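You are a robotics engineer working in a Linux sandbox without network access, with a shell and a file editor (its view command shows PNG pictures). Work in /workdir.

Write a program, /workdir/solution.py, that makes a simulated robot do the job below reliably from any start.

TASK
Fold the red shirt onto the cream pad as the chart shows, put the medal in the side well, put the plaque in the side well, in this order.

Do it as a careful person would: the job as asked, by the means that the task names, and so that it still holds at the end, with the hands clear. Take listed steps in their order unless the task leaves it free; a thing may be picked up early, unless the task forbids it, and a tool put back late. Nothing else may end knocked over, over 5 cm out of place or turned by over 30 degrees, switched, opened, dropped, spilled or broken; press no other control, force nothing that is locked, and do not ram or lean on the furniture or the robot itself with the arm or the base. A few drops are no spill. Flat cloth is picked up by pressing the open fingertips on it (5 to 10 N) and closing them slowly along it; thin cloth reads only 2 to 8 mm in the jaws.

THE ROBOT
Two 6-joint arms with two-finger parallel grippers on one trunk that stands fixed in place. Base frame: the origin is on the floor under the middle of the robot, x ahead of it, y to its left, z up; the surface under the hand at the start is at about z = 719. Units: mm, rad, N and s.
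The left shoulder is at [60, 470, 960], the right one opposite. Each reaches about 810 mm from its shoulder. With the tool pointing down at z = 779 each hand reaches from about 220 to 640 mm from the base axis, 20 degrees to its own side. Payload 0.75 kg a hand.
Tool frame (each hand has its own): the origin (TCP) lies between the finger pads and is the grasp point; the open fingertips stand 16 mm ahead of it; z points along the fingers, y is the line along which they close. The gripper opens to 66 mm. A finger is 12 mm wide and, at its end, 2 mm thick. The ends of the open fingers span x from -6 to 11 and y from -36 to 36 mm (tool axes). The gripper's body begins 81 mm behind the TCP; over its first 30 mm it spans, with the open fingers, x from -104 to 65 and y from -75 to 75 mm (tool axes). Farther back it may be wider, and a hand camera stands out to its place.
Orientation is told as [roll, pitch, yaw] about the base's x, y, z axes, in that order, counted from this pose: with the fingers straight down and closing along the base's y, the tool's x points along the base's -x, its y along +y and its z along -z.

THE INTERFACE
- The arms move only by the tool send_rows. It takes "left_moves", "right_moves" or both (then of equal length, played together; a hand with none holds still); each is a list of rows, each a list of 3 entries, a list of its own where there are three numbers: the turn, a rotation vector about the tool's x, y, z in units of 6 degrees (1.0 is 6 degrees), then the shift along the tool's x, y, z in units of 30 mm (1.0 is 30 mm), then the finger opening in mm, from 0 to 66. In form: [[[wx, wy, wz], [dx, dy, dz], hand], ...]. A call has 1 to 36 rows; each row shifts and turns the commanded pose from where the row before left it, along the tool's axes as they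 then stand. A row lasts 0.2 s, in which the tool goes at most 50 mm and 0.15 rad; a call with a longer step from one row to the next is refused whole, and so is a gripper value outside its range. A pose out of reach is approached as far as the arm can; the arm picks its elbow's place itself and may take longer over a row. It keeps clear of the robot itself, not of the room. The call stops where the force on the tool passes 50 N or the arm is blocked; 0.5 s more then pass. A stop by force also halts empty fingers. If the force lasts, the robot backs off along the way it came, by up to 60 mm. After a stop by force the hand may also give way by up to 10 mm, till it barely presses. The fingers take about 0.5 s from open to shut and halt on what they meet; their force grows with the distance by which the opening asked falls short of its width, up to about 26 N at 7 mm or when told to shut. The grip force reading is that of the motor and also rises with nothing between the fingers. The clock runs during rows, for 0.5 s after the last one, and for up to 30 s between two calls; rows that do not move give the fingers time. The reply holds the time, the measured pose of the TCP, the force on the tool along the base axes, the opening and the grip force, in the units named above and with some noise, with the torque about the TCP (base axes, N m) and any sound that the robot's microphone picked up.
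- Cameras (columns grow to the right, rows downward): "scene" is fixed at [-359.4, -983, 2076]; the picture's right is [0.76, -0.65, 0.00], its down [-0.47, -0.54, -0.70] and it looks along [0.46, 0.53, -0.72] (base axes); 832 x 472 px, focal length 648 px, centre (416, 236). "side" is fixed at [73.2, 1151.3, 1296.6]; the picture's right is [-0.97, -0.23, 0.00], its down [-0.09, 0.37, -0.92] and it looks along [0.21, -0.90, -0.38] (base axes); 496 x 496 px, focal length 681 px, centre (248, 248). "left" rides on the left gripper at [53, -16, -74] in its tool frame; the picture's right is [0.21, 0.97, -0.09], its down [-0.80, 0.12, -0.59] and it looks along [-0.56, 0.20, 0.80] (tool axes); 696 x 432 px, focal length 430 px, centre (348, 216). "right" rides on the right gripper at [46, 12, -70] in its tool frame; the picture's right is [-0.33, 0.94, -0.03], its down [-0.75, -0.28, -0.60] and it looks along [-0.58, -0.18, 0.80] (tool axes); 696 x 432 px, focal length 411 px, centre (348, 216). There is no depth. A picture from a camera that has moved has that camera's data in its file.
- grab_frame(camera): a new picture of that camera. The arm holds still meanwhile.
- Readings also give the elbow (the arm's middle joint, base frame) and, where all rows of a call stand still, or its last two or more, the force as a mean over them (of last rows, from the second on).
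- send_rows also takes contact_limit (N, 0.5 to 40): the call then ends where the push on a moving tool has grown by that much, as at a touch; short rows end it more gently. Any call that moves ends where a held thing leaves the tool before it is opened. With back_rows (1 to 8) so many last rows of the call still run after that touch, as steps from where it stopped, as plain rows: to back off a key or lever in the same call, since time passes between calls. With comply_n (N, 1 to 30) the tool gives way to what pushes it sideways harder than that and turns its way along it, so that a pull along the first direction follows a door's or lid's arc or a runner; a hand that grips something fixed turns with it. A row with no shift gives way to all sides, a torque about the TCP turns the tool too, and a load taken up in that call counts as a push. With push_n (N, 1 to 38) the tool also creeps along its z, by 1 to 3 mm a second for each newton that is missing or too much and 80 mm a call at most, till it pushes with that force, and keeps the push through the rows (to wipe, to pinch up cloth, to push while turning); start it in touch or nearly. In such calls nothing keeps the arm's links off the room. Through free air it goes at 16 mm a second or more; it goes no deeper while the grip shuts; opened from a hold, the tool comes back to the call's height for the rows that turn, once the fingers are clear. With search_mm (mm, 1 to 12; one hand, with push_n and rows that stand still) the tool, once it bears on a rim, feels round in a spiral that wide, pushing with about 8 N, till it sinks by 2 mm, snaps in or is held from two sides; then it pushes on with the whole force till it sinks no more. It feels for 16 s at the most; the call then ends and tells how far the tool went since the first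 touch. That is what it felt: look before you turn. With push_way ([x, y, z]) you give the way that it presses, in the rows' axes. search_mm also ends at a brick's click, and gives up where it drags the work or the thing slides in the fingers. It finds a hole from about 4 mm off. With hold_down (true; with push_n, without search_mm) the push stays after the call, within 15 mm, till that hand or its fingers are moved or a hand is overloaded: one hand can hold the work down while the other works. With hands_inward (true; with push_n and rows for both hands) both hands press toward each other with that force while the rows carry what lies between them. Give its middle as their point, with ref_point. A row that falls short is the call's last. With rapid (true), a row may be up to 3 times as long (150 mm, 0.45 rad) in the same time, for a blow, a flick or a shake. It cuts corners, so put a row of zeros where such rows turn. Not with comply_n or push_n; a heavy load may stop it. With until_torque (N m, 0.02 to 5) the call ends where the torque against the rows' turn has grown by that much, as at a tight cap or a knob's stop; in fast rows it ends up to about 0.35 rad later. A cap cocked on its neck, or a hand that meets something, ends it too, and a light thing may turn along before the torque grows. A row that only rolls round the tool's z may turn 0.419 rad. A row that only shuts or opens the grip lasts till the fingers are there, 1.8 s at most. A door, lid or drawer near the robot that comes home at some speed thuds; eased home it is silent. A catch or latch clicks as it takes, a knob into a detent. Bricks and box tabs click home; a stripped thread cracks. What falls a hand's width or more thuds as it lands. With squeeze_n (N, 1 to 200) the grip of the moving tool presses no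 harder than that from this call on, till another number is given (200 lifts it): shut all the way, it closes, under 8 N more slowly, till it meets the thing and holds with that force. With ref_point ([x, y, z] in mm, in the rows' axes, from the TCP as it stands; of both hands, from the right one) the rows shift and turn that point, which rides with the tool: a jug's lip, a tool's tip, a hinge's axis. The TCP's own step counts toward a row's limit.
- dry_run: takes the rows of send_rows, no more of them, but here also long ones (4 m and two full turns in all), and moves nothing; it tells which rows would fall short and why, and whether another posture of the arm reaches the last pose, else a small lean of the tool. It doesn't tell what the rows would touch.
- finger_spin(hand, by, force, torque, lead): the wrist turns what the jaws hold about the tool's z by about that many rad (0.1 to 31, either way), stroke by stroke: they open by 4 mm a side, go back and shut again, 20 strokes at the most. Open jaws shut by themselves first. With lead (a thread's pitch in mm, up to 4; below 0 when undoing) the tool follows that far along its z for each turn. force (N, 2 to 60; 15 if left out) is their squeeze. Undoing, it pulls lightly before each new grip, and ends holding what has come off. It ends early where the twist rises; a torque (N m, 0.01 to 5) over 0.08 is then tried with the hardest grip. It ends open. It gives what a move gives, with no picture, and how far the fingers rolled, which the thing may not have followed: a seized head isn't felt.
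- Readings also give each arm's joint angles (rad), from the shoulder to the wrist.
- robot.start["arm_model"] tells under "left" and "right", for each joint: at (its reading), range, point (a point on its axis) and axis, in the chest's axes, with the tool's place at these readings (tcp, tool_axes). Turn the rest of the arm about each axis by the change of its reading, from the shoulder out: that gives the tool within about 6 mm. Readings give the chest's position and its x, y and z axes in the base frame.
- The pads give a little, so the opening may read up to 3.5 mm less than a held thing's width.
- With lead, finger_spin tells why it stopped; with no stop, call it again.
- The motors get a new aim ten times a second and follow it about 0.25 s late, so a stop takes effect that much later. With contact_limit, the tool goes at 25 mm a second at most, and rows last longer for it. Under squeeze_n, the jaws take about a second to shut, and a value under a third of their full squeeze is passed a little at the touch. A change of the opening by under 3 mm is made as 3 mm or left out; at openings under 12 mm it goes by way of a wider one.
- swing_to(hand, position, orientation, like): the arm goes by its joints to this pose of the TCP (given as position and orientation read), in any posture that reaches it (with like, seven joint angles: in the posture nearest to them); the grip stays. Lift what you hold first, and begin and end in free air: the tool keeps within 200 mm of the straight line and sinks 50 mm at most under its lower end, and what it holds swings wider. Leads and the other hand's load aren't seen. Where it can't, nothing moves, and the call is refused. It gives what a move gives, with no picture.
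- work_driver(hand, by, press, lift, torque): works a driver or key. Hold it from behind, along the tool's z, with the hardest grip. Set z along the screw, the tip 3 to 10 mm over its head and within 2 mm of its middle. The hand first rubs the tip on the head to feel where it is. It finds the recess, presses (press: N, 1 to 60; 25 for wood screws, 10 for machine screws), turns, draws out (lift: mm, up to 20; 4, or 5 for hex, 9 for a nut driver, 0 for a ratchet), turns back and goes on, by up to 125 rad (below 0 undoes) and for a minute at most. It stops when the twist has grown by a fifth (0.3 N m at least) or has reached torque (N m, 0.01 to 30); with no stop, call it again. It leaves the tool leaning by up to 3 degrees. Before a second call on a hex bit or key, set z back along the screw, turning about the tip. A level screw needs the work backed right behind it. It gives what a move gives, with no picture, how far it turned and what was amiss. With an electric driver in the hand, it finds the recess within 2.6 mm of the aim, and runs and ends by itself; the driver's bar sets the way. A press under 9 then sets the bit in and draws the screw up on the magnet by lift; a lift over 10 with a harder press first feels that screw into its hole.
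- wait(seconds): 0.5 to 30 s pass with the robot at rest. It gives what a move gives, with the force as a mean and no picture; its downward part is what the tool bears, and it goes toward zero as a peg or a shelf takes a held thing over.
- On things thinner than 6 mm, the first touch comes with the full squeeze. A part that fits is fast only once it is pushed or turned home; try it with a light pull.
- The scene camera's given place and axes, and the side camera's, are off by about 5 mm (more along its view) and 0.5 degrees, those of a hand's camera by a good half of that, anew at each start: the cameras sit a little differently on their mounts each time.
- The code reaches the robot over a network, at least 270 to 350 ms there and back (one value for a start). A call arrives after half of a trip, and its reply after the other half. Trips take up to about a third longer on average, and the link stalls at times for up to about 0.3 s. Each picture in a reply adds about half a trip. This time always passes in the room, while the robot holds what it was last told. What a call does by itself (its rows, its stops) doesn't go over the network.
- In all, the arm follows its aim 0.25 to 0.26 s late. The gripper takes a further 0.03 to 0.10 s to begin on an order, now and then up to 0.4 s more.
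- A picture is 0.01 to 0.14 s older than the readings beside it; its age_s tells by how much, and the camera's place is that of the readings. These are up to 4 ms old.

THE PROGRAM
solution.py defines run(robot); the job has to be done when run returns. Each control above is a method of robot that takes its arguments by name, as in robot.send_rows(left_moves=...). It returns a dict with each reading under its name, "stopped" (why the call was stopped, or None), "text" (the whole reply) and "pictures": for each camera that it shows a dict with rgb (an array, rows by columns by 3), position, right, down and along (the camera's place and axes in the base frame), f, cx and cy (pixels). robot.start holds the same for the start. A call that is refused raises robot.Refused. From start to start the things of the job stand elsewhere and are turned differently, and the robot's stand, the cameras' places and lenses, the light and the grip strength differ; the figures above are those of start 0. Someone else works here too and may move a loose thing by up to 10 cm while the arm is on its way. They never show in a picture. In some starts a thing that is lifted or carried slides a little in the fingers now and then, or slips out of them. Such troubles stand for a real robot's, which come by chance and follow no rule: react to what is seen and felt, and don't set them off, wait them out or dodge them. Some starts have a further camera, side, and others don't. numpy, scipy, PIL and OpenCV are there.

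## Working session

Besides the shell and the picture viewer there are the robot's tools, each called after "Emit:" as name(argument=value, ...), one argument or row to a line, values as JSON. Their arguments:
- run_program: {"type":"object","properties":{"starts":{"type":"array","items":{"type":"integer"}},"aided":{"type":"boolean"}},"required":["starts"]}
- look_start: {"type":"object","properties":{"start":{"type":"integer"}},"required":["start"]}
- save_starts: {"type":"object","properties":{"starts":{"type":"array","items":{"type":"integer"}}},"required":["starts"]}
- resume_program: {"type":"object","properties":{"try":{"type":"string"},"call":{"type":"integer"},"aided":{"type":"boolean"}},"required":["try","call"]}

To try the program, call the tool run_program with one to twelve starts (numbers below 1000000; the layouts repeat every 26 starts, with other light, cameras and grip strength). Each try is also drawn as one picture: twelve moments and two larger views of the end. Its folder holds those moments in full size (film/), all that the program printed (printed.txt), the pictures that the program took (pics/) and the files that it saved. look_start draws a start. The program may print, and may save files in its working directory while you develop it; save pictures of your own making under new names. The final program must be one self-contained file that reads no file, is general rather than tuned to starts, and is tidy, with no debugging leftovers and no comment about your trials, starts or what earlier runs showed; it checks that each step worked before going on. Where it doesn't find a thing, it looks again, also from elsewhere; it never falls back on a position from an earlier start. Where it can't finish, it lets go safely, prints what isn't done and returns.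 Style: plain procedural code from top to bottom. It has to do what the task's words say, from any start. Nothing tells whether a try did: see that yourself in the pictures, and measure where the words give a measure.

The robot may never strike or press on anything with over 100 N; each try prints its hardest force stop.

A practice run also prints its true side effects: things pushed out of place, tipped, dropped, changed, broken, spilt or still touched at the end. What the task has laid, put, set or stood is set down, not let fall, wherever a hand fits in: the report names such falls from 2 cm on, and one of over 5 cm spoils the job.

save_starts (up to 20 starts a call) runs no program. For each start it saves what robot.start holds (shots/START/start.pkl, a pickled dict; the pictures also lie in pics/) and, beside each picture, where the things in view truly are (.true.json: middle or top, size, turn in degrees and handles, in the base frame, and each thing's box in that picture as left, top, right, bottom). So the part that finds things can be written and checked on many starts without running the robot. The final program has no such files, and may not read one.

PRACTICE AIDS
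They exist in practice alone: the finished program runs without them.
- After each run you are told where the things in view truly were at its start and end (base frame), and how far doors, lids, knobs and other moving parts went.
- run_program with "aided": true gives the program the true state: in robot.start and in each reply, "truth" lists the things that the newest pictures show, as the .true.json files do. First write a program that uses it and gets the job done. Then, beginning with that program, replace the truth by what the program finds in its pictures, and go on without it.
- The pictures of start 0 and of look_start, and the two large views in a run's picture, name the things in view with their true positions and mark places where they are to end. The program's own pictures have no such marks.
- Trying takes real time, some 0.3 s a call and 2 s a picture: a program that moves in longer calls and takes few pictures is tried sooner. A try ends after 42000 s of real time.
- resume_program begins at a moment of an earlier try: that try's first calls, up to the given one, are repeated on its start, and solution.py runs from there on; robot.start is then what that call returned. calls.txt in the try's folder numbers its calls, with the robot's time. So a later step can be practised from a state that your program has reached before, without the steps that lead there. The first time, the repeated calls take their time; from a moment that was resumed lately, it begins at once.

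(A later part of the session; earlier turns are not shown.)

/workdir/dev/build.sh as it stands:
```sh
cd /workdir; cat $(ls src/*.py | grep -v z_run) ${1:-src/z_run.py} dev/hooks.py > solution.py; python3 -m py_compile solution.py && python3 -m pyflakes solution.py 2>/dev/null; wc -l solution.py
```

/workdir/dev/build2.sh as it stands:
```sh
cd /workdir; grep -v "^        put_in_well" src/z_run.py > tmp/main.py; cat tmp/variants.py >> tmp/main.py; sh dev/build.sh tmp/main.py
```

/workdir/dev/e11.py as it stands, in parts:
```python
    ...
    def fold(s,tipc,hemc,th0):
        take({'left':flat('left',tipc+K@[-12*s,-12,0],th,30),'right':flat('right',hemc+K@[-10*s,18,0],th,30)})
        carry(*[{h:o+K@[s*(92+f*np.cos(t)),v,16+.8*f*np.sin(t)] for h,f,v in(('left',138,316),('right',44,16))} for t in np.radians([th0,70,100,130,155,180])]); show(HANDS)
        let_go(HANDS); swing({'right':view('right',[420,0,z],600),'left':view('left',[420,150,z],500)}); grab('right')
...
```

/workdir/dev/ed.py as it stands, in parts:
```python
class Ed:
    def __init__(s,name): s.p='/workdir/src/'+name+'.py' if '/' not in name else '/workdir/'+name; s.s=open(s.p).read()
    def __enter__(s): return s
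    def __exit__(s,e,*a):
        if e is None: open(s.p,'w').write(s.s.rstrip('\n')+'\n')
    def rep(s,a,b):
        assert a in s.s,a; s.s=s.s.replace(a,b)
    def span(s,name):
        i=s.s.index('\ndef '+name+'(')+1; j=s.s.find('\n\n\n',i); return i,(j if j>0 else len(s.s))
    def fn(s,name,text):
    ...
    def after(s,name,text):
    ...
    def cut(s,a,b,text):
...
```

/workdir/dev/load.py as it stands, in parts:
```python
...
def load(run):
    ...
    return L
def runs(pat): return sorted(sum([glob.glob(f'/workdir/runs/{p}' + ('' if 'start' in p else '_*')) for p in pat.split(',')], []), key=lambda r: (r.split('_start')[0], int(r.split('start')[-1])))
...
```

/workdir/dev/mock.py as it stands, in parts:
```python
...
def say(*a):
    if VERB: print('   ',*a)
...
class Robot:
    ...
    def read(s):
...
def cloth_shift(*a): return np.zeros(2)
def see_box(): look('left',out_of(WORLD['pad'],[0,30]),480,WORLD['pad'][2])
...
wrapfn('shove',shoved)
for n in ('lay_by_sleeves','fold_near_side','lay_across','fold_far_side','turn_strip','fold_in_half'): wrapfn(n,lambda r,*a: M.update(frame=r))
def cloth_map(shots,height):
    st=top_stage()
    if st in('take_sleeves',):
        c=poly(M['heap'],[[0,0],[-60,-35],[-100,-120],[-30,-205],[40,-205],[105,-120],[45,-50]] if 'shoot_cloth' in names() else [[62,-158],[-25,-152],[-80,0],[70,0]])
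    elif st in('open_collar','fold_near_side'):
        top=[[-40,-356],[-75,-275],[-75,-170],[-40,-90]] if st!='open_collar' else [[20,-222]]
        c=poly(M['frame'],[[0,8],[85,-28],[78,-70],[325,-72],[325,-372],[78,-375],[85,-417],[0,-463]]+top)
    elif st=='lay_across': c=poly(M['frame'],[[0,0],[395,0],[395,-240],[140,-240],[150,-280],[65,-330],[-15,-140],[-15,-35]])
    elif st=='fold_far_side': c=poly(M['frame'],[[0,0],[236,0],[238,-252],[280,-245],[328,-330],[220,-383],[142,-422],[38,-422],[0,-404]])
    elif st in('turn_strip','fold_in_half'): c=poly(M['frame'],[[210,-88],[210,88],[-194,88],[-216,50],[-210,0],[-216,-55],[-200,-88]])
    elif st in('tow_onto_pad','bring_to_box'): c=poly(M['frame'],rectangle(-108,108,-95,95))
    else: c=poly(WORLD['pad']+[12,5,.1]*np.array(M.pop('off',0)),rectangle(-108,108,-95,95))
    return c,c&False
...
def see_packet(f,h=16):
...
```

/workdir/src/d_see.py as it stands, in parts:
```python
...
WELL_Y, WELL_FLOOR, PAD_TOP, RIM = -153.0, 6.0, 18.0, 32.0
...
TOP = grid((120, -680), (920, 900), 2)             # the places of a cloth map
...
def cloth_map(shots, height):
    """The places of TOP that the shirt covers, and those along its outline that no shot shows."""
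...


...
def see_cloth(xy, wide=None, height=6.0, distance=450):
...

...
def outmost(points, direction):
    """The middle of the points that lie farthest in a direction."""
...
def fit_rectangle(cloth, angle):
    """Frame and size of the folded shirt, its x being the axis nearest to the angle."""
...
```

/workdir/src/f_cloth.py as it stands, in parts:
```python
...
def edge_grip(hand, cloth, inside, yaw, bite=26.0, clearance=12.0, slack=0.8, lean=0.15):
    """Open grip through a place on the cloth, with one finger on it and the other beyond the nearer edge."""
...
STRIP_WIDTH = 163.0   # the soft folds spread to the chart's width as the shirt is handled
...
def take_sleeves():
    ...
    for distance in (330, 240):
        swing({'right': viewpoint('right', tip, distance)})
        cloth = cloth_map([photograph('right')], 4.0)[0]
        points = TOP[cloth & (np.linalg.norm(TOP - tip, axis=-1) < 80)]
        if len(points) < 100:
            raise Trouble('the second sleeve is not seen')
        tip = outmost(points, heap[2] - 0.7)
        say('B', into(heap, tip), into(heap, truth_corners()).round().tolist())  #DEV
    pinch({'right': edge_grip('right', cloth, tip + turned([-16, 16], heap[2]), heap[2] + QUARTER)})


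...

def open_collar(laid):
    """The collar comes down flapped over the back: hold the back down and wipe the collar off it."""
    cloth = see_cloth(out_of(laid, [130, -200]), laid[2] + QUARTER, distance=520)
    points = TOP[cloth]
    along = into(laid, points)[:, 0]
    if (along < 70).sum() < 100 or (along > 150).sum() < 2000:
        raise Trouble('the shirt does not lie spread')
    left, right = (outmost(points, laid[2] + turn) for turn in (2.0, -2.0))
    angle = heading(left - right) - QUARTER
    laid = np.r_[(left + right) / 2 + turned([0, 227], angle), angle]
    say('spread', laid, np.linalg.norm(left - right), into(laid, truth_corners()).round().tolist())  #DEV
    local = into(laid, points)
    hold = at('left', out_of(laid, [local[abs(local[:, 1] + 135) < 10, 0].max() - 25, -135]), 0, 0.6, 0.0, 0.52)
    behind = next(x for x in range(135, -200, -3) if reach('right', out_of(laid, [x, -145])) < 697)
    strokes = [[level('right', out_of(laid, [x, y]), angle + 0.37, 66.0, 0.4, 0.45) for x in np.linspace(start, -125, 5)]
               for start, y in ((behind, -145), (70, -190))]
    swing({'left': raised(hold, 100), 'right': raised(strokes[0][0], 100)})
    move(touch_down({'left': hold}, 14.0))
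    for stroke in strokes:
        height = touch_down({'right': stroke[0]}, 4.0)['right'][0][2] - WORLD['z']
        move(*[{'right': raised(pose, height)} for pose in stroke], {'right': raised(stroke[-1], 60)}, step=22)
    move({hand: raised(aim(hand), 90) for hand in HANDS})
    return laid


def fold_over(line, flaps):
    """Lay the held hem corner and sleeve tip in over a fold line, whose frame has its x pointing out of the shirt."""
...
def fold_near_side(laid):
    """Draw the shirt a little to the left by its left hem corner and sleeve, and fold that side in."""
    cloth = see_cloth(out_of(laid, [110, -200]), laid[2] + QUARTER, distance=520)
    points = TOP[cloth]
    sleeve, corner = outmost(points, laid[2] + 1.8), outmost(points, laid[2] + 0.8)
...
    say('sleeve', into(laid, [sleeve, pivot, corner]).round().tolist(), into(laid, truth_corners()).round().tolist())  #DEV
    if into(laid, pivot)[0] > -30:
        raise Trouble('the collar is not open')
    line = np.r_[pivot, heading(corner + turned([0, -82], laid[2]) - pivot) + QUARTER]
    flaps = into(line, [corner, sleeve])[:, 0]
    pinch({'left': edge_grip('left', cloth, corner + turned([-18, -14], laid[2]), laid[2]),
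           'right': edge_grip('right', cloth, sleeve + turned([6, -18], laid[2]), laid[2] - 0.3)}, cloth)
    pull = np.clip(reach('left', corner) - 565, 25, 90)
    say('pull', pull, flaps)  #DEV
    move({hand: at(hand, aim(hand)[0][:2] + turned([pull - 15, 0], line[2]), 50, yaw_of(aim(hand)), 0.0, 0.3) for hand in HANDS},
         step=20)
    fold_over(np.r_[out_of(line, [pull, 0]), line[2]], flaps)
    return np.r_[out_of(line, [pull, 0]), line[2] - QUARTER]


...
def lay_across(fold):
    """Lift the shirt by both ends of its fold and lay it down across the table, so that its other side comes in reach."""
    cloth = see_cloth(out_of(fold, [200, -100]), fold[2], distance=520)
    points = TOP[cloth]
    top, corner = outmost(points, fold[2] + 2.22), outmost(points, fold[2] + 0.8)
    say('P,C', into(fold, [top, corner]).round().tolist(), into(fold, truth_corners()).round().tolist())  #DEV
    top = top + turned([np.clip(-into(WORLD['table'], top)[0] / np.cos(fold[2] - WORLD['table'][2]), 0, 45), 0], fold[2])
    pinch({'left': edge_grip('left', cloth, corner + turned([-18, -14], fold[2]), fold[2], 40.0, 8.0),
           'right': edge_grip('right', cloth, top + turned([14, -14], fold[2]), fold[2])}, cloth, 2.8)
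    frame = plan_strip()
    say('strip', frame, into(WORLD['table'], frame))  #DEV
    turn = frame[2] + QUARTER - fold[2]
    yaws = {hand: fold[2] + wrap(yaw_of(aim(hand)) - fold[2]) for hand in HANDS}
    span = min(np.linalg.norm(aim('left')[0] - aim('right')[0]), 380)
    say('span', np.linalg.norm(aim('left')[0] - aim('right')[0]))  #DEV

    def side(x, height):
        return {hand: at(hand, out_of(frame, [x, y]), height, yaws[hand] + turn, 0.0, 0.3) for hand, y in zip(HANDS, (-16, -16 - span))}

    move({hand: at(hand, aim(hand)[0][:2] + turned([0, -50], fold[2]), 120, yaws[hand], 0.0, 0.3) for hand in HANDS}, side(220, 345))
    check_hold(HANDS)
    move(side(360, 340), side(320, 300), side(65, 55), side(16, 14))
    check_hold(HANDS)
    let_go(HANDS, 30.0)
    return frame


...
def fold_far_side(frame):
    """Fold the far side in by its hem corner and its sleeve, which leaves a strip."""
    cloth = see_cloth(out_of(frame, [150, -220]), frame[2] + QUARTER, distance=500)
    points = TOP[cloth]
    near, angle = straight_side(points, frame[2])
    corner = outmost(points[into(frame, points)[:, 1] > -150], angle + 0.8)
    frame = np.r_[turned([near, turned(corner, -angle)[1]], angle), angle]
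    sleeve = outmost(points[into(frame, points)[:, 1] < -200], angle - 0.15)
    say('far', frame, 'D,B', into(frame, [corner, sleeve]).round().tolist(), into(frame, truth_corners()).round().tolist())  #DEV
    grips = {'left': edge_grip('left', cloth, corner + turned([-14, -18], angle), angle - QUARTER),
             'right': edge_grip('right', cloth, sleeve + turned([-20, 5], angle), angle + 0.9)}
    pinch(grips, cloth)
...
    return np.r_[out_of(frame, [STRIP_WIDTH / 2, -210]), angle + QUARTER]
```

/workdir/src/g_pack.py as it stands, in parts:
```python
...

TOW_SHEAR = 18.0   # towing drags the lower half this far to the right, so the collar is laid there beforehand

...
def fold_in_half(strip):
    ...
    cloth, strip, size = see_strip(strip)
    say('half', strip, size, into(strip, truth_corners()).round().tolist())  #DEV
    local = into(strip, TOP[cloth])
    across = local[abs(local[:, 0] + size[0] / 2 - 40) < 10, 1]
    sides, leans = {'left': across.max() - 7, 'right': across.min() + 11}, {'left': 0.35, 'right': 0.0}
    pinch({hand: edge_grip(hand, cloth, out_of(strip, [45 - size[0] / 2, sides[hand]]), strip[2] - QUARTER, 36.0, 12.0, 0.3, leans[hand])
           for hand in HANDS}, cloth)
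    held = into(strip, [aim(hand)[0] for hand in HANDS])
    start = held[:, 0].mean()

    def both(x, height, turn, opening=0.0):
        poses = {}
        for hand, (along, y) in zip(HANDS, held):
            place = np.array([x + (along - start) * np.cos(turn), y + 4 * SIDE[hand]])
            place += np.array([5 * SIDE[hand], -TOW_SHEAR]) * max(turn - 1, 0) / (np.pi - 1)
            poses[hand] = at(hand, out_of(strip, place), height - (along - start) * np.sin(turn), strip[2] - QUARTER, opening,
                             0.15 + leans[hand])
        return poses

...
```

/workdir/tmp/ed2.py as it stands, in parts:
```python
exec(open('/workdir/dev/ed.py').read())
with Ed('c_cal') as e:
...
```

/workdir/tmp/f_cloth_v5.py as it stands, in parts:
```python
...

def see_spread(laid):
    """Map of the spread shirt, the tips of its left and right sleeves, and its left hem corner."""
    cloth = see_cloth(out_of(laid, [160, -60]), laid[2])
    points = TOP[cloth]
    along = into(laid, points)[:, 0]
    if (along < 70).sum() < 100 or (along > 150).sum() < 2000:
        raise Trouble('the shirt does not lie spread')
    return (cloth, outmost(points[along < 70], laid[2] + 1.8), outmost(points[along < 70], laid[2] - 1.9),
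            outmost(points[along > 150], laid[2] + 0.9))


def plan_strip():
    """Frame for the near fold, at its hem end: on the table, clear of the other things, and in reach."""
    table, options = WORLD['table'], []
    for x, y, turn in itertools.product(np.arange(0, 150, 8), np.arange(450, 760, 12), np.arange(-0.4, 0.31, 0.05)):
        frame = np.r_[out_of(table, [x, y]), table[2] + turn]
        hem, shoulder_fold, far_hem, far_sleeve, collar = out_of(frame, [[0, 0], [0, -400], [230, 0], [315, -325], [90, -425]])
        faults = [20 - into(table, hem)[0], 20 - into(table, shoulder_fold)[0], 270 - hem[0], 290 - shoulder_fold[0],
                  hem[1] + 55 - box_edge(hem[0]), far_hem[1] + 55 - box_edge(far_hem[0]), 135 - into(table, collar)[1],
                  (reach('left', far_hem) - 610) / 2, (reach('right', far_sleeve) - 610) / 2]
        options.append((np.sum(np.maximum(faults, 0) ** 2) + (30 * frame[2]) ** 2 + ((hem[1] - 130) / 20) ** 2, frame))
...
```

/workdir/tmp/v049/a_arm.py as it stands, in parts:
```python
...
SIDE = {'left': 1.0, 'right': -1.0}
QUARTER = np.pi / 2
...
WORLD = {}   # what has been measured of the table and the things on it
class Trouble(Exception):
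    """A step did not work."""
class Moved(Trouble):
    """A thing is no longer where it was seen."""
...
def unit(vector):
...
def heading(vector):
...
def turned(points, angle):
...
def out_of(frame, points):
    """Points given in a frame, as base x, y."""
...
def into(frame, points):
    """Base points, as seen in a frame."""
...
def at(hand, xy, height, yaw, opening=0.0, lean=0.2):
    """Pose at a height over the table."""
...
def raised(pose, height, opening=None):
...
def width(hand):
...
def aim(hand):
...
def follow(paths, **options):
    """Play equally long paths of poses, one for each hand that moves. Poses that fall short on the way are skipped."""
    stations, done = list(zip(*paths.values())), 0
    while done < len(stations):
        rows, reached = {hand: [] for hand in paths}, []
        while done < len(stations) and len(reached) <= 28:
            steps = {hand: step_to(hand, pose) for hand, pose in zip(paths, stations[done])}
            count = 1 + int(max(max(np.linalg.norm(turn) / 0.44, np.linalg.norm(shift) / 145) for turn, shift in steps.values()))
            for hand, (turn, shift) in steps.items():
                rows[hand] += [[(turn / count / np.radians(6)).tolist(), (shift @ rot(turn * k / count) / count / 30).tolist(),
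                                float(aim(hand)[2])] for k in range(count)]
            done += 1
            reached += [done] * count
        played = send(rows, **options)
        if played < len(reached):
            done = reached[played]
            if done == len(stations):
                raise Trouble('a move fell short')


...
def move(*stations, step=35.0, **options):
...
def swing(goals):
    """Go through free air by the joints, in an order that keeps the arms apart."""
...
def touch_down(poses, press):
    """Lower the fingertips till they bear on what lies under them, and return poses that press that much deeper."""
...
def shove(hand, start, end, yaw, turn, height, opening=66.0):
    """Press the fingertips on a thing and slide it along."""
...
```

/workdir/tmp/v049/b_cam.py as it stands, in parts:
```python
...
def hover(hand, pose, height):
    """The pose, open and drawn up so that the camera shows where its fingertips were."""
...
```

View /workdir/tmp/m.png

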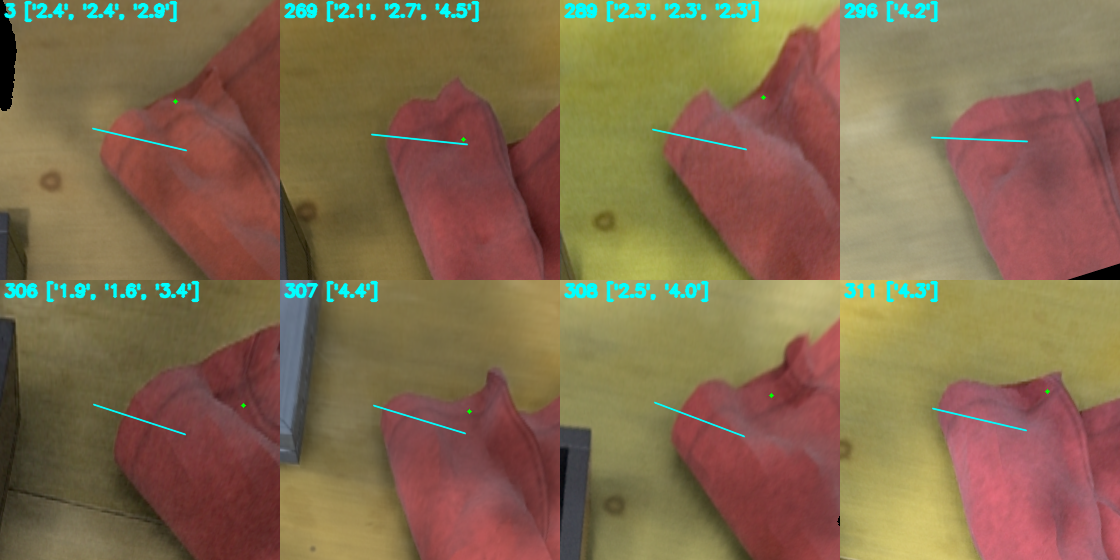

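```bash
cd /workdir && cat >> dev/load.py <<'EOF'
def groups(L,pat):
    import re
    G=[]; last=None
    for s in L['shots']:
        if '_cloth/look' in s['stage']:
            if last is None or last['stage']!=s['stage'] or s['n']-last['n']>4: G.append([])
            G[-1].append(s); last=s
        else: last=None
    return [g for g in G if re.search(pat,g[0]['stage'])]
def tc(g):
    t=g[-1]['truth']['red shirt']; return np.array(t['own_corners']+[t['neck']])[:,:2]
EOF
cat > tmp/t2.py <<'EOF'
exec(open('/workdir/dev/load.py').read())
import re
def collar_of(local):
    hull=cv2.convexHull(local.astype(np.float32))[:,0]; nxt=np.roll(hull,1,0)
    mid=(hull+nxt)/2; k=np.argmax(abs(hull-nxt)[:,1]*(mid[:,0]<local[:,0].min()+30))
    return mid[k,1],abs(hull-nxt)[k,1]
for r in runs('050,049,048'):
    t=open(r+'/out.txt').read(); L=load(r)
    if not groups(L,'fold_in_half'): continue
    g=groups(L,'lay_across')[0]; P=TOP[cloth_map(g,6)[0]]
    pc=[eval(x) for x in re.findall(r'\[\[.*?\]\]',re.search('^P,C.*',t,re.M).group(0))]
    A=tc(g); B=np.array(pc[1]); an=heading(A[0]-A[4])-heading(B[0]-B[4]); fold=np.r_[A[0]-turned(B[0],an),an]; Q=into(fold,P)
    w=re.findall(r'lay_across/pinch \| l [^w]*w([\d.]+)',t)
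    hem=[int(Q[abs(Q[:,1]-y)<4,0].max()-pc[0][1][0]) for y in (-40,-70,-100,-140,-190)]
    g=groups(L,'fold_in_half')[0]; c=cloth_map(g,10)[0]; strip,size=fit_rectangle(c,.85); col=collar_of(into(strip,TOP[c])); N=into(strip,tc(g)[4])[1]
    o=[]
    for st,h in (('bring',16),('centre',32)):
        if groups(L,st):
            g=groups(L,st)[0]; T=tc(g); fr,sz=fit_rectangle(cloth_map(g,h)[0],.85 if h==16 else WORLD['pad'][2]); T=into(fr,T); o+=['N %d N-hem %d'%(T[4,1],T[4,1]-T[:2,1].mean())]
    print(L['start'],w,'hem',hem,'| strip',size.astype(int),'collar %d (%d) N %d'%(*col,N),'|',*o)
EOF
python3 tmp/t2.py
```

```text
0 ['3.5'] hem [2, -7, -8, -9, -13] | strip [421 179] collar -6 (98) N -6 | N -3 N-hem -14 N 13 N-hem 4
1 ['4.0'] hem [0, -6, -8, -8, -5] | strip [426 176] collar -9 (103) N -9 | N -2 N-hem -3 N -1 N-hem -1
3 ['2.4', '2.4', '2.9'] hem [1, 2, 3, 2, -2] | strip [432 164] collar 4 (88) N 0 | N 0 N-hem -29 N 1 N-hem -21
5 ['3.6'] hem [-2, -12, -13, -15, -8] | strip [420 173] collar -2 (101) N -3 | N -22 N-hem -29 N -24 N-hem -21
7 ['4.5'] hem [2, -7, -7, -9, -10] | strip [425 171] collar -22 (103) N -19 | N -19 N-hem -19 N -12 N-hem -10
8 ['3.6'] hem [0, -11, -13, -15, -19] | strip [413 169] collar -7 (97) N -10 | N -11 N-hem -27 N -3 N-hem -27
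12 ['4.3'] hem [3, -9, -7, -5, -6] | strip [421 176] collar -8 (105) N -5 | N -9 N-hem -16 N 8 N-hem -4
20 ['3.2'] hem [6, -5, -4, -7, -16] | strip [421 174] collar 23 (105) N 21 | N 32 N-hem 23 N 37 N-hem 26
22 ['3.2'] hem [0, -4, -1, -3, -9] | strip [424 171] collar -2 (101) N -6 | N -7 N-hem -13 N 22 N-hem 10
24 ['2.7', '3.5'] hem [-3, -20, -24, -29, -25] | strip [420 171] collar -16 (99) N -17 | N -39 N-hem -48 N -33 N-hem -53
10 ['2.7', '3.3'] hem [-1, -20, -20, -22, -22] | strip [419 166] collar -28 (97) N -27 | N -37 N-hem -41 N 99 N-hem 23
17 ['4.7'] hem [0, -9, -7, -7, -7] | strip [428 155] collar -22 (76) N -37 | N -34 N-hem -46 N -9 N-hem -10
262 ['3.7'] hem [2, -7, -10, -14, -16] | strip [416 177] collar 1 (101) N 2 | N -8 N-hem -4 N 2 N-hem 11
264 ['3.4'] hem [4, -14, -15, -18, -22] | strip [420 174] collar -14 (104) N -15 | N -10 N-hem -7 N 2 N-hem 17
266 ['4.0'] hem [-2, -12, -13, -13, -22] | strip [420 157] collar 16 (99) N 17 | N 15 N-hem 11 N 38 N-hem 20
269 ['2.1', '2.7', '4.5'] hem [-2, -15, -16, -19, -18] | strip [424 164] collar -16 (101) N -13 | N -13 N-hem -29 N 20 N-hem 8
271 ['3.7'] hem [-3, -11, -10, -10, -13] | strip [420 179] collar -16 (101) N -14 | N -29 N-hem -31 N -11 N-hem -6
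273 ['3.9'] hem [2, -18, -20, -22, -27] | strip [414 166] collar -5 (100) N -3 | N -18 N-hem -21 N 0 N-hem -5
274 ['4.9'] hem [0, -14, -15, -16, -16] | strip [417 170] collar -17 (103) N -24 | N -23 N-hem -15 N -12 N-hem 9
275 ['4.1'] hem [5, -22, -22, -21, -11] | strip [408 180] collar 3 (98) N 6 | N -4 N-hem -13 N 1 N-hem -1
276 ['3.9'] hem [3, -7, -9, -11, -16] | strip [424 178] collar -9 (100) N -8 | N -8 N-hem -19 N -1 N-hem -3
278 ['3.5'] hem [-3, -3, -3, -5, -5] | strip [427 177] collar -11 (106) N -7 | N 3 N-hem 5 N 11 N-hem 27
289 ['2.3', '2.3', '2.3'] hem [-3, -3, -1, -2, -5] | strip [425 169] collar 39 (101) N 34 | N 4 N-hem 6 N 26 N-hem 25
296 ['4.2'] hem [2, -8, -7, -10, -6] | strip [427 160] collar -15 (100) N -11 | N -34 N-hem -44 N -16 N-hem -25
303 ['3.3'] hem [0, 0, -15, -17, -14] | strip [423 157] collar -12 (94) N -11 | N -43 N-hem -51 N -22 N-hem -28
305 ['3.2'] hem [1, -6, -9, -8, -4] | strip [424 162] collar -5 (104) N -7 | N -34 N-hem -32
306 ['1.9', '1.6', '3.4'] hem [-4, -14, -16, -19, -24] | strip [420 167] collar 25 (104) N 22 | N 17 N-hem 10 N 14 N-hem 15
307 ['4.4'] hem [0, -7, -20, -22, -27] | strip [420 161] collar -6 (96) N -3 | N -21 N-hem -30 N -9 N-hem -16
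308 ['2.5', '4.0'] hem [-6, -10, -9, -11, -17] | strip [423 158] collar 6 (95) N 6 | N -8 N-hem -21 N 6 N-hem -4
309 ['3.2'] hem [4, -3, -16, -19, -20] | strip [421 162] collar 5 (104) N -2 | N -16 N-hem -23 N 1 N-hem -17
310 ['3.6'] hem [-2, -17, -21, -29, -38] | strip [418 161] collar 14 (101) N 8 | N -3 N-hem -2 N 17 N-hem 20
311 ['4.3'] hem [0, -23, -30, -29, -19] | strip [417 163] collar -6 (100) N -7 | N -30 N-hem -52 N -29 N-hem -42
```

```bash
cd /workdir && cat > tmp/t3.py <<'EOF'
exec(open('/workdir/dev/load.py').read())
ims=[]
for r in runs('050_start296,050_start309,050_start310'):
    im=cv2.imread(r+'/film.png'); print(im.shape); ims.append(im)
cv2.imwrite('tmp/m.png',np.vstack([im[-im.shape[0]*2//5:] for im in ims[:2]]))
EOF
python3 tmp/t3.py
```

```text
(1000, 1280, 3)
(1000, 1280, 3)
(1000, 1280, 3)
```

View /workdir/tmp/m.png

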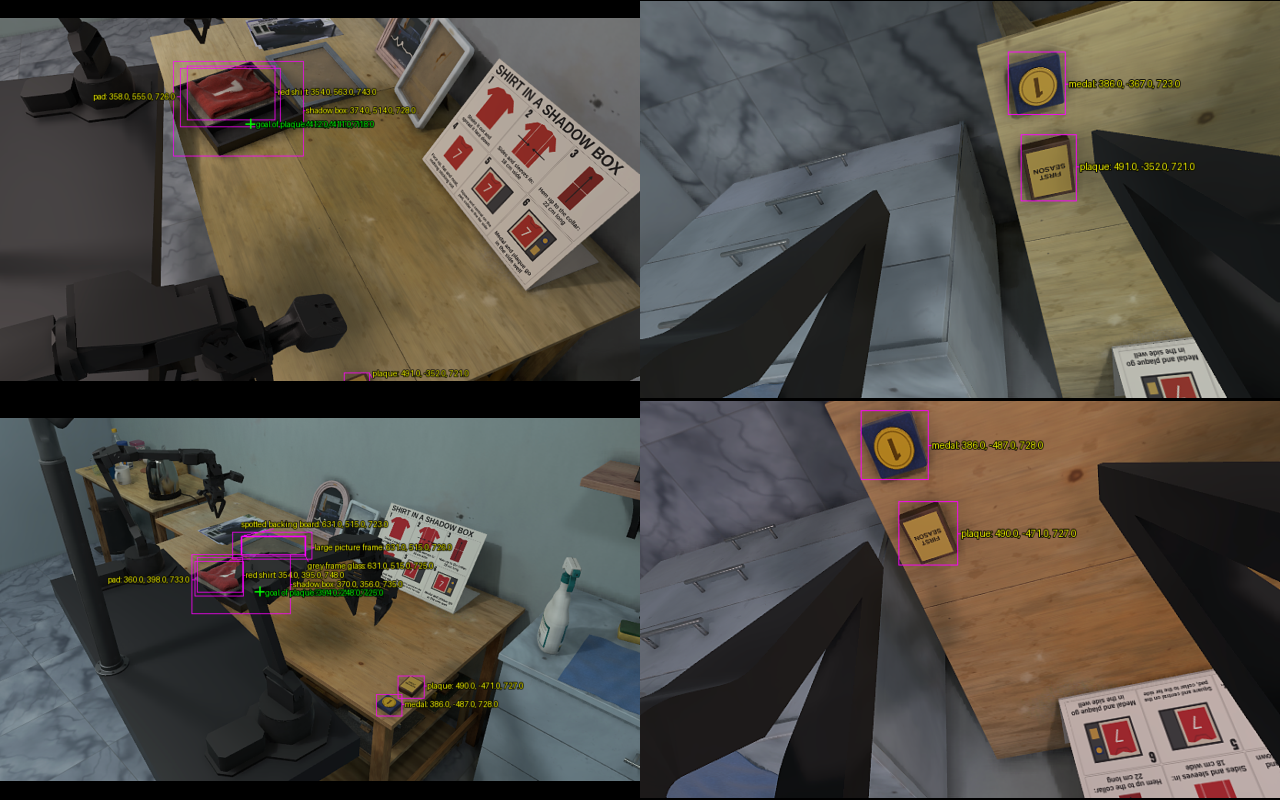

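```bash
cd /workdir && mkdir -p tmp/v050 && cp src/*.py tmp/v050/ && cat > tmp/ed1.py <<'EOF'
exec(open('/workdir/dev/ed.py').read())
with Ed('a_arm') as e:
    e.rep("""            if done == len(stations):
                raise Trouble('a move fell short')""","""            miss = max(np.linalg.norm(aim(hand)[0] - path[-1][0]) for hand, path in paths.items())
            if done == len(stations) and miss > 25:
                raise Trouble('a move fell short')""")
with Ed('f_cloth') as e:
    e.fn('pinch','''
def pinch(grips, cloth, thickness=0.6, confirm=True):
    """Pinch the cloth with these hands; anew, farther in, where a hand holds less than the thickness of all the layers."""
    hands, middle = list(grips), TOP[cloth].mean(0)
    swing({hand: hover(hand, grip, 115) for hand, grip in grips.items()})
    for hand, (point, R, opening) in grips.items():
        shift = cloth_shift(hand, cloth, point[:2]) if confirm else (0, 0)
        if shift is None:
            raise Moved('the shirt has moved')
        grips[hand] = point + [*shift, 0], R, opening
    presses = (6.5, 8.0, 8.5, 9.0)
    for press in presses:
        pressed = touch_down(grips, press)
        follow({hand: [pose, pose, raised(pose, 0, 0.0)] for hand, pose in pressed.items()})
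        grips = {hand: raised(grip, 0, min(grip[2] + 12, 66.0)) for hand, grip in grips.items() if width(hand) < thickness}
        if not grips or press == presses[-1]:
            break
        move(*[{hand: raised(grip, height) for hand, grip in grips.items()} for height in (6, 6, 10, 45)])
        grips = {hand: (point + [*7 * unit(middle - point[:2]), 0], R, opening) for hand, (point, R, opening) in grips.items()}
    if min(width(hand) for hand in hands) < 0.6:
        raise Trouble('the shirt could not be pinched')
''')
    e.rep("heap[2] + QUARTER)})","heap[2] + QUARTER)}, cloth, confirm=False)")
    e.rep("corner + turned([-18, -14], fold[2]), fold[2], 40.0","corner + turned([-29, -14], fold[2]), fold[2], 40.0")
    e.rep("aim('right')[0]), 380)","aim('right')[0]), 369)")
    e.rep("(-16, -16 - span)","(-27, -27 - span)")
    e.rep("""    top = top + turned([np.clip""","""    if (into(fold, points)[:, 1] > 50).sum() > 150:
        raise Trouble('the first side is not folded in')
    top = top + turned([np.clip""")
    e.rep("""    grips = {'left': edge_grip('left', cloth, corner + turned([-14, -18], angle), angle - QUARTER),
             'right': edge_grip('right', cloth, sleeve + turned([-20, 5], angle), angle + 0.9)}
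    pinch(grips, cloth)
    fold_over(np.r_[out_of(frame, [STRIP_WIDTH, 0]), angle], into(frame, [corner, sleeve])[:, 0] - STRIP_WIDTH - [0, 15])
""","""    flaps = into(frame, [corner, sleeve])[:, 0] - STRIP_WIDTH - [0, 15]
    if flaps[0] < 10 or flaps[1] < 70:
        raise Trouble('the second side does not lie spread')
    pinch({'left': edge_grip('left', cloth, corner + turned([-14, -18], angle), angle - QUARTER),
           'right': edge_grip('right', cloth, sleeve + turned([-20, 5], angle), angle + 0.9)}, cloth)
    fold_over(np.r_[out_of(frame, [STRIP_WIDTH, 0]), angle], flaps)
""")
    e.rep('''def open_collar(laid):
    """The collar comes down flapped over the back: hold the back down and wipe the collar off it."""
    cloth = see_cloth(out_of(laid, [130, -200]), laid[2] + QUARTER, distance=520)
    points = TOP[cloth]
    along = into(laid, points)[:, 0]
    if (along < 70).sum() < 100 or (along > 150).sum() < 2000:
        raise Trouble('the shirt does not lie spread')
''','''def see_spread(laid):
    cloth = see_cloth(out_of(laid, [120, -200]), laid[2] + QUARTER, distance=520)
    along = into(laid, TOP[cloth])[:, 0]
    if (along < 70).sum() < 100 or (along > 150).sum() < 2000:
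        raise Trouble('the shirt does not lie spread')
    return cloth


def left_side(cloth, laid):
    """The spread shirt's left sleeve tip, the place beside its collar where the fold begins, and its left hem corner."""
    points = TOP[cloth]
    sleeve = outmost(points, laid[2] + 1.8)
    pivot = outmost(points[abs(np.linalg.norm(points - sleeve, axis=1) - 188) < 3], laid[2] + np.pi)
    return sleeve, pivot, outmost(points, laid[2] + 0.8)


def wipe_collar(cloth, laid):
    """Hold the back down and wipe the collar off it. Returns the frame of the left sleeve's tip."""
    points = TOP[cloth]
''')
    e.after('wipe_collar','''
def open_collar(laid):
    """The collar comes down flapped over the back: wipe till it lies open."""
    cloth = see_spread(laid)
    for _ in range(3):
        laid = wipe_collar(cloth, laid)
        cloth = see_spread(laid)
        if into(laid, left_side(cloth, laid)[1])[0] < -30:
            return laid
    raise Trouble('the collar does not lie open')
''')
    e.cut("    cloth = see_cloth(out_of(laid, [110, -200])","    say('sleeve'","""    cloth = see_spread(laid)
    sleeve, pivot, corner = left_side(cloth, laid)
""")
    e.rep("""    if into(laid, pivot)[0] > -30:
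        raise Trouble('the collar is not open')
""","")
with Ed('g_pack') as e:
    e.rep("TOW_SHEAR = 18.0","TOW_SHEAR = 14.0")
    e.after('turn_strip','''
def collar_offset(local):
    """How far the middle between the collar's two tips lies to the left in the strip."""
    hull = cv2.convexHull(local.astype(np.float32))[:, 0]
    middles, spans = (hull + np.roll(hull, 1, 0)) / 2, abs(hull - np.roll(hull, 1, 0))[:, 1]
    return np.clip(middles[np.argmax(spans * (middles[:, 0] < hull[:, 0].min() + 30)), 1], -20, 20)
''')
    e.rep("    start = held[:, 0].mean()\n","    start, aside = held[:, 0].mean(), -TOW_SHEAR - 0.6 * collar_offset(local)\n")
    e.rep("[5 * SIDE[hand], -TOW_SHEAR]","[5 * SIDE[hand], aside]")
EOF
python3 tmp/ed1.py; cat > tmp/variants.py <<'EOF'


def centre_on_pad():
    def measure(tag):
        see_box(); pad = WORLD['pad']
        cloth, packet, size = see_packet(pad, PAD_TOP + 14)
        t = DEV['truth'].get('red shirt')
        say('onpad', tag, pad, into(pad, packet), np.degrees(packet[2] - pad[2]).round(1), size, t and (int(t['top_z'] - WORLD['z'] - 18), int(t['centre'][2] - WORLD['z'] - 18)))
        return pad, packet
    pad, packet = measure('tow')
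    way = pad[:2] - packet[:2]
    shove('left', packet[:2], pad[:2] + 4 * unit(way), pad[2], 1.2 * (pad[2] - packet[2]), PAD_TOP + 8)
    pad, packet = measure('shove')
    poses = [at('left', out_of(packet, xy), PAD_TOP + 7, packet[2], 50.0, 0.0) for xy in itertools.product((20, -15, -45, -70), (-42, 42))]
    swing({'left': raised(poses[0], 80)})
    move(*[{'left': raised(pose, height)} for pose in poses for height in (50, 50, 0, 0, 50)])
    pad, packet = measure('pat')
EOF
sed -i "s/^    elif st in('open_collar','fold_near_side'):/&\n        M['k']=M.get('k',0)+1/; s/if st!='open_collar' else/if M['k']>1 else/" dev/mock.py; python3 dev/mock.py 039_start3,039_start20; sh dev/build2.sh
```

```text
3 calls 161 rows 969 {'turn_strip short left': -5}
20 calls 160 rows 998 {'lay_by_sleeves short right': -48}
1493 solution.py
```

Emit:
run_program(
  starts=[289,315,332,334,321,331,336,312,317,319],
  aided=true,
)

```text
start 289: the program ran to its end; ended at 387 s after 203 calls; force stops 0; side effects: none; picture: runs/051_start289/film.png
truly, at the start (base frame, mm): red shirt middle [361.0, -196.0, 749.0], its own corners (two of the hem, then the upper outer ends) [[306.0, -208.0, 730.0], [366.0, -191.0, 729.0], [379.0, -263.0, 729.0], [342.0, -74.0, 729.0]], the middle of its top edge [413.0, -171.0, 729.0], 22% lying open; medal middle [348.0, -421.0, 736.0], turned -106.0 degrees; side well top [385.0, 168.0, 733.0], turned -92.0 degrees; plaque middle [464.0, -389.0, 736.0], turned -51.0 degrees; shadow box middle [389.0, 278.0, 743.0], turned -92.0 degrees
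truly, at the end (base frame, mm): red shirt middle [380.0, 312.0, 759.0], its own corners (two of the hem, then the upper outer ends) [[481.0, 338.0, 756.0], [472.0, 307.0, 757.0], [369.0, 331.0, 752.0], [389.0, 244.0, 761.0]], the middle of its top edge [477.0, 299.0, 757.0], 24% lying open; medal middle [298.0, -564.0, 736.0], turned -89.0 degrees; side well top [385.0, 168.0, 733.0], turned -92.0 degrees; plaque middle [397.0, -560.0, 736.0], turned -87.0 degrees; pad middle [390.0, 322.0, 741.0]; shadow box middle [389.0, 278.0, 743.0], turned -92.0 degrees; large picture frame middle [673.0, 390.0, 735.0], turned 94.0 degrees; grey frame glass middle [673.0, 390.0, 734.0], turned 94.0 degrees; spotted backing board middle [673.0, 390.0, 732.0], turned 94.0 degrees
truly, parts that move: white frame strut turns from 0 (shut) to 38 (open) degrees: 38.4 at the start, 38.4 to 38.4 on the way, 38.4 at the end; spray bottle trigger turns from 0 (shut) to 20 (open) degrees: -0 at the start, -0 to -0 on the way, -0 at the end
Stopped because the outline of the box is not seen. Not done: folding the shirt onto the pad, putting the medal in the well, putting the plaque in the well.

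start 315: the program ran to its end; ended at 427 s after 226 calls; force stops 0; side effects: none; picture: runs/051_start315/film.png
truly, at the start (base frame, mm): red shirt middle [361.0, -196.0, 749.0], its own corners (two of the hem, then the upper outer ends) [[306.0, -208.0, 730.0], [366.0, -191.0, 729.0], [379.0, -263.0, 729.0], [342.0, -74.0, 729.0]], the middle of its top edge [413.0, -171.0, 729.0], 22% lying open; medal middle [348.0, -421.0, 736.0], turned -106.0 degrees; side well top [385.0, 168.0, 733.0], turned -92.0 degrees; plaque middle [464.0, -389.0, 736.0], turned -51.0 degrees; shadow box middle [389.0, 278.0, 743.0], turned -92.0 degrees; pad middle [391.0, 321.0, 741.0]
truly, at the end (base frame, mm): red shirt middle [385.0, 324.0, 759.0], its own corners (two of the hem, then the upper outer ends) [[492.0, 391.0, 751.0], [456.0, 358.0, 755.0], [403.0, 392.0, 752.0], [393.0, 261.0, 770.0]], the middle of its top edge [495.0, 333.0, 753.0], 25% lying open; medal middle [288.0, -560.0, 736.0], turned -93.0 degrees; side well top [385.0, 168.0, 733.0], turned -92.0 degrees; plaque middle [398.0, -557.0, 736.0], turned -87.0 degrees; pad middle [392.0, 320.0, 741.0]; shadow box middle [389.0, 278.0, 743.0], turned -92.0 degrees; large picture frame middle [673.0, 390.0, 735.0], turned 94.0 degrees; grey frame glass middle [673.0, 390.0, 734.0], turned 94.0 degrees; spotted backing board middle [673.0, 390.0, 732.0], turned 94.0 degrees
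truly, parts that move: white frame strut turns from 0 (shut) to 38 (open) degrees: 38.4 at the start, 38.4 to 38.4 on the way, 38.4 at the end

start 332: the program ran to its end; ended at 483 s after 249 calls; force stops 0; side effects: none; picture: runs/051_start332/film.png
truly, at the start (base frame, mm): red shirt middle [392.0, -164.0, 735.0], its own corners (two of the hem, then the upper outer ends) [[336.0, -162.0, 716.0], [398.0, -161.0, 715.0], [392.0, -234.0, 714.0], [406.0, -42.0, 715.0]], the middle of its top edge [449.0, -155.0, 715.0], 22% lying open; medal middle [351.0, -366.0, 722.0], turned -94.0 degrees; side well top [519.0, 235.0, 719.0], turned -101.0 degrees; plaque middle [482.0, -394.0, 721.0], turned 78.0 degrees; spray bottle trigger middle [499.0, -798.0, 1078.0], turned to -0.0 degrees (shut 0.0, open 20.0)
truly, at the end (base frame, mm): red shirt middle [541.0, 368.0, 742.0], its own corners (two of the hem, then the upper outer ends) [[680.0, 441.0, 740.0], [619.0, 238.0, 729.0], [587.0, 379.0, 736.0], [512.0, 312.0, 746.0]], the middle of its top edge [643.0, 370.0, 738.0], 33% lying open; medal middle [261.0, -519.0, 722.0], turned -101.0 degrees; side well top [519.0, 235.0, 719.0], turned -101.0 degrees; plaque middle [364.0, -545.0, 721.0], turned 78.0 degrees; pad middle [547.0, 387.0, 727.0]; shadow box middle [540.0, 344.0, 729.0], turned -101.0 degrees; spray bottle trigger middle [499.0, -798.0, 1078.0], turned to -0.0 degrees (shut 0.0, open 20.0)
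truly, parts that move: spray bottle trigger turns from 0 (shut) to 20 (open) degrees: -0 at the start, -0 to -0 on the way, -0 at the end; white frame strut turns from 0 (shut) to 38 (open) degrees: 38.4 at the start, 38.4 to 38.4 on the way, 38.4 at the end

start 334: the program ran to its end; ended at 89 s after 48 calls; force stops 0; side effects: none; picture: runs/051_start334/film.png
truly, at the start (base frame, mm): red shirt middle [394.0, -115.0, 747.0], its own corners (two of the hem, then the upper outer ends) [[340.0, -128.0, 728.0], [399.0, -110.0, 727.0], [415.0, -181.0, 727.0], [371.0, 6.0, 727.0]], the middle of its top edge [446.0, -88.0, 727.0], 22% lying open; medal middle [222.0, -353.0, 735.0], turned -83.0 degrees; side well top [433.0, 174.0, 731.0], turned -95.0 degrees; plaque middle [333.0, -424.0, 735.0], turned 118.0 degrees; shadow box middle [442.0, 284.0, 741.0], turned -95.0 degrees; spray bottle trigger middle [462.0, -787.0, 1091.0], turned to -0.0 degrees (shut 0.0, open 20.0); spray bottle middle [470.0, -822.0, 1000.0], turned -76.0 degrees; pad middle [446.0, 327.0, 739.0]
truly, at the end (base frame, mm): red shirt middle [394.0, -115.0, 747.0], its own corners (two of the hem, then the upper outer ends) [[340.0, -128.0, 728.0], [399.0, -110.0, 727.0], [415.0, -181.0, 727.0], [371.0, 6.0, 727.0]], the middle of its top edge [446.0, -88.0, 727.0], 22% lying open; medal middle [167.0, -370.0, 735.0], turned -82.0 degrees; side well top [433.0, 174.0, 731.0], turned -95.0 degrees; plaque middle [333.0, -424.0, 735.0], turned 118.0 degrees; pad middle [446.0, 327.0, 739.0]; shadow box middle [442.0, 284.0, 741.0], turned -95.0 degrees; spray bottle trigger middle [462.0, -787.0, 1091.0], turned to -0.0 degrees (shut 0.0,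 open 20.0); spray bottle middle [470.0, -822.0, 1000.0], turned -76.0 degrees
truly, parts that move: spray bottle trigger turns from 0 (shut) to 20 (open) degrees: -0 at the start, -0 to -0 on the way, -0 at the end
Stopped because a move fell short. Not done: folding the shirt onto the pad, putting the medal in the well, putting the plaque in the well.

start 321: the program ran to its end; ended at 447 s after 231 calls; force stops 0; side effects: none; picture: runs/051_start321/film.png
truly, at the start (base frame, mm): red shirt middle [448.0, 23.0, 733.0], its own corners (two of the hem, then the upper outer ends) [[412.0, -20.0, 714.0], [449.0, 30.0, 712.0], [504.0, -19.0, 712.0], [359.0, 108.0, 712.0]], the middle of its top edge [474.0, 74.0, 713.0], 22% lying open; medal middle [394.0, -269.0, 721.0], turned -99.0 degrees; side well top [452.0, 256.0, 717.0], turned -86.0 degrees; plaque middle [561.0, -321.0, 719.0], turned 158.0 degrees
truly, at the end (base frame, mm): red shirt middle [432.0, 408.0, 740.0], its own corners (two of the hem, then the upper outer ends) [[536.0, 451.0, 739.0], [538.0, 399.0, 743.0], [444.0, 469.0, 738.0], [465.0, 373.0, 744.0]], the middle of its top edge [529.0, 420.0, 745.0], 27% lying open; medal middle [360.0, -457.0, 721.0], turned -88.0 degrees; side well top [452.0, 256.0, 717.0], turned -86.0 degrees; plaque middle [470.0, -453.0, 719.0], turned 94.0 degrees; pad middle [441.0, 409.0, 725.0]; shadow box middle [443.0, 366.0, 727.0], turned -86.0 degrees
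truly, parts that move: white frame strut turns from 0 (shut) to 38 (open) degrees: 38.4 at the start, 38.4 to 38.4 on the way, 38.4 at the end

start 331: the program ran to its end; ended at 427 s after 220 calls; force stops 0; side effects: none; picture: runs/051_start331/film.png
truly, at the start (base frame, mm): red shirt middle [385.0, -39.0, 743.0], its own corners (two of the hem, then the upper outer ends) [[334.0, -62.0, 725.0], [389.0, -33.0, 723.0], [418.0, -101.0, 723.0], [340.0, 76.0, 723.0]], the middle of its top edge [430.0, -3.0, 724.0], 22% lying open; medal middle [323.0, -362.0, 732.0], turned -65.0 degrees; side well top [375.0, 254.0, 728.0], turned -79.0 degrees; plaque middle [514.0, -314.0, 730.0], turned 79.0 degrees
truly, at the end (base frame, mm): red shirt middle [343.0, 404.0, 751.0], its own corners (two of the hem, then the upper outer ends) [[434.0, 458.0, 749.0], [463.0, 391.0, 746.0], [314.0, 392.0, 748.0], [374.0, 372.0, 753.0]], the middle of its top edge [446.0, 410.0, 748.0], 25% lying open; medal middle [283.0, -494.0, 732.0], turned -90.0 degrees; side well top [378.0, 254.0, 728.0], turned -79.0 degrees; plaque middle [386.0, -495.0, 730.0], turned 91.0 degrees; pad middle [350.0, 403.0, 736.0]; shadow box middle [356.0, 362.0, 738.0], turned -79.0 degrees; large picture frame middle [628.0, 473.0, 729.0], turned 98.0 degrees; grey frame glass middle [628.0, 473.0, 728.0], turned 98.0 degrees; spotted backing board middle [628.0, 473.0, 726.0], turned 98.0 degrees
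truly, parts that move: white frame strut turns from 0 (shut) to 38 (open) degrees: 38.4 at the start, 38.4 to 38.4 on the way, 38.4 at the end; spray bottle trigger turns from 0 (shut) to 20 (open) degrees: -0 at the start, -0 to -0 on the way, -0 at the end

start 336: the program ran to its end; ended at 433 s after 216 calls; force stops 0; side effects: none; picture: runs/051_start336/film.png
truly, at the start (base frame, mm): red shirt middle [517.0, 45.0, 735.0], its own corners (two of the hem, then the upper outer ends) [[466.0, 22.0, 716.0], [521.0, 51.0, 715.0], [549.0, -17.0, 715.0], [473.0, 160.0, 715.0]], the middle of its top edge [563.0, 80.0, 715.0], 22% lying open; medal middle [389.0, -242.0, 722.0], turned -114.0 degrees; side well top [562.0, 307.0, 719.0], turned -93.0 degrees; plaque middle [538.0, -277.0, 722.0], turned -96.0 degrees
truly, at the end (base frame, mm): red shirt middle [566.0, 449.0, 744.0], its own corners (two of the hem, then the upper outer ends) [[672.0, 491.0, 741.0], [654.0, 395.0, 746.0], [544.0, 435.0, 736.0], [565.0, 414.0, 746.0]], the middle of its top edge [661.0, 430.0, 742.0], 28% lying open; medal middle [328.0, -434.0, 722.0], turned 174.0 degrees; side well top [569.0, 308.0, 719.0], turned -93.0 degrees; plaque middle [433.0, -443.0, 722.0], turned -94.0 degrees; shadow box middle [575.0, 418.0, 729.0], turned -93.0 degrees; pad middle [578.0, 462.0, 727.0]
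truly, parts that move: spray bottle trigger turns from 0 (shut) to 20 (open) degrees: -0 at the start, -0 to -0 on the way, -0 at the end
Stopped because the outline of the box is not seen. Not done: folding the shirt onto the pad, putting the medal in the well, putting the plaque in the well.

start 312: the program ran to its end; ended at 34 s after 23 calls; force stops 0; side effects: none; picture: runs/051_start312/film.png
truly, at the start (base frame, mm): red shirt middle [338.0, -97.0, 741.0], its own corners (two of the hem, then the upper outer ends) [[286.0, -117.0, 722.0], [342.0, -92.0, 721.0], [366.0, -161.0, 720.0], [302.0, 21.0, 721.0]], the middle of its top edge [386.0, -65.0, 721.0], 22% lying open; medal middle [260.0, -348.0, 728.0], turned -116.0 degrees; side well top [426.0, 289.0, 725.0], turned -94.0 degrees; plaque middle [420.0, -305.0, 728.0], turned 114.0 degrees; folding chart middle [847.0, -248.0, 852.0], turned -98.0 degrees
truly, at the end (base frame, mm): red shirt middle [338.0, -97.0, 741.0], its own corners (two of the hem, then the upper outer ends) [[286.0, -117.0, 722.0], [342.0, -92.0, 721.0], [366.0, -161.0, 720.0], [302.0, 21.0, 721.0]], the middle of its top edge [386.0, -65.0, 721.0], 22% lying open; medal middle [260.0, -348.0, 728.0], turned -116.0 degrees; side well top [426.0, 289.0, 725.0], turned -94.0 degrees; plaque middle [420.0, -305.0, 728.0], turned 114.0 degrees; pad middle [437.0, 442.0, 733.0]; shadow box middle [434.0, 399.0, 735.0], turned -94.0 degrees; spray bottle trigger middle [496.0, -743.0, 1084.0], turned to -0.0 degrees (shut 0.0, open 20.0); spray bottle middle [517.0, -772.0, 994.0], turned -54.0 degrees
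truly, parts that move: spray bottle trigger turns from 0 (shut) to 20 (open) degrees: -0 at the start, -0 to -0 on the way, -0 at the end; white frame strut turns from 0 (shut) to 38 (open) degrees: 38.4 at the start, 38.4 to 38.4 on the way, 38.4 at the end
Stopped because the pad is not seen. Not done: folding the shirt onto the pad, putting the medal in the well, putting the plaque in the well.

start 317: the program ran to its end; ended at 448 s after 231 calls; force stops 0; side effects: none; picture: runs/051_start317/film.png
truly, at the start (base frame, mm): red shirt middle [400.0, 58.0, 735.0], its own corners (two of the hem, then the upper outer ends) [[347.0, 41.0, 716.0], [405.0, 63.0, 715.0], [425.0, -7.0, 714.0], [370.0, 177.0, 715.0]], the middle of its top edge [450.0, 87.0, 715.0], 22% lying open; medal middle [268.0, -232.0, 723.0], turned -74.0 degrees; side well top [491.0, 334.0, 719.0], turned -103.0 degrees; plaque middle [396.0, -284.0, 722.0], turned -86.0 degrees
truly, at the end (base frame, mm): red shirt middle [526.0, 488.0, 742.0], its own corners (two of the hem, then the upper outer ends) [[631.0, 505.0, 741.0], [624.0, 448.0, 744.0], [571.0, 534.0, 742.0], [540.0, 452.0, 744.0]], the middle of its top edge [618.0, 456.0, 742.0], 27% lying open; medal middle [264.0, -412.0, 723.0], turned -103.0 degrees; side well top [491.0, 334.0, 719.0], turned -103.0 degrees; plaque middle [368.0, -435.0, 722.0], turned -102.0 degrees; spray bottle trigger middle [472.0, -702.0, 1079.0], turned to -0.0 degrees (shut 0.0, open 20.0); shadow box middle [516.0, 441.0, 729.0], turned -103.0 degrees; pad middle [526.0, 484.0, 727.0]; spray bottle middle [477.0, -738.0, 988.0], turned -82.0 degrees
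truly, parts that move: spray bottle trigger turns from 0 (shut) to 20 (open) degrees: -0 at the start, -0 to -0 on the way, -0 at the end; white frame strut turns from 0 (shut) to 38 (open) degrees: 38.4 at the start, 38.4 to 38.4 on the way, 38.4 at the end

start 319: the program ran to its end; ended at 434 s after 226 calls; force stops 0; side effects: none; picture: runs/051_start319/film.png
truly, at the start (base frame, mm): red shirt middle [350.0, 160.0, 738.0], its own corners (two of the hem, then the upper outer ends) [[295.0, 149.0, 719.0], [355.0, 165.0, 717.0], [367.0, 92.0, 717.0], [334.0, 282.0, 717.0]], the middle of its top edge [403.0, 183.0, 718.0], 22% lying open; medal middle [244.0, -200.0, 726.0], turned -119.0 degrees; side well top [393.0, 459.0, 722.0], turned -99.0 degrees; plaque middle [400.0, -154.0, 725.0], turned 161.0 degrees; shadow box middle [411.0, 568.0, 732.0], turned -99.0 degrees
truly, at the end (base frame, mm): red shirt middle [414.0, 615.0, 745.0], its own corners (two of the hem, then the upper outer ends) [[521.0, 627.0, 745.0], [523.0, 572.0, 748.0], [389.0, 588.0, 744.0], [433.0, 561.0, 756.0]], the middle of its top edge [506.0, 603.0, 748.0], 27% lying open; medal middle [266.0, -312.0, 726.0], turned -97.0 degrees; side well top [393.0, 459.0, 722.0], turned -99.0 degrees; plaque middle [372.0, -327.0, 725.0], turned 82.0 degrees; shadow box middle [411.0, 568.0, 732.0], turned -99.0 degrees; spray bottle middle [560.0, -674.0, 991.0], turned -4.0 degrees; pad middle [418.0, 611.0, 730.0]
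truly, parts that move: white frame strut turns from 0 (shut) to 38 (open) degrees: 38.4 at the start, 38.4 to 38.4 on the way, 38.4 at the end
```

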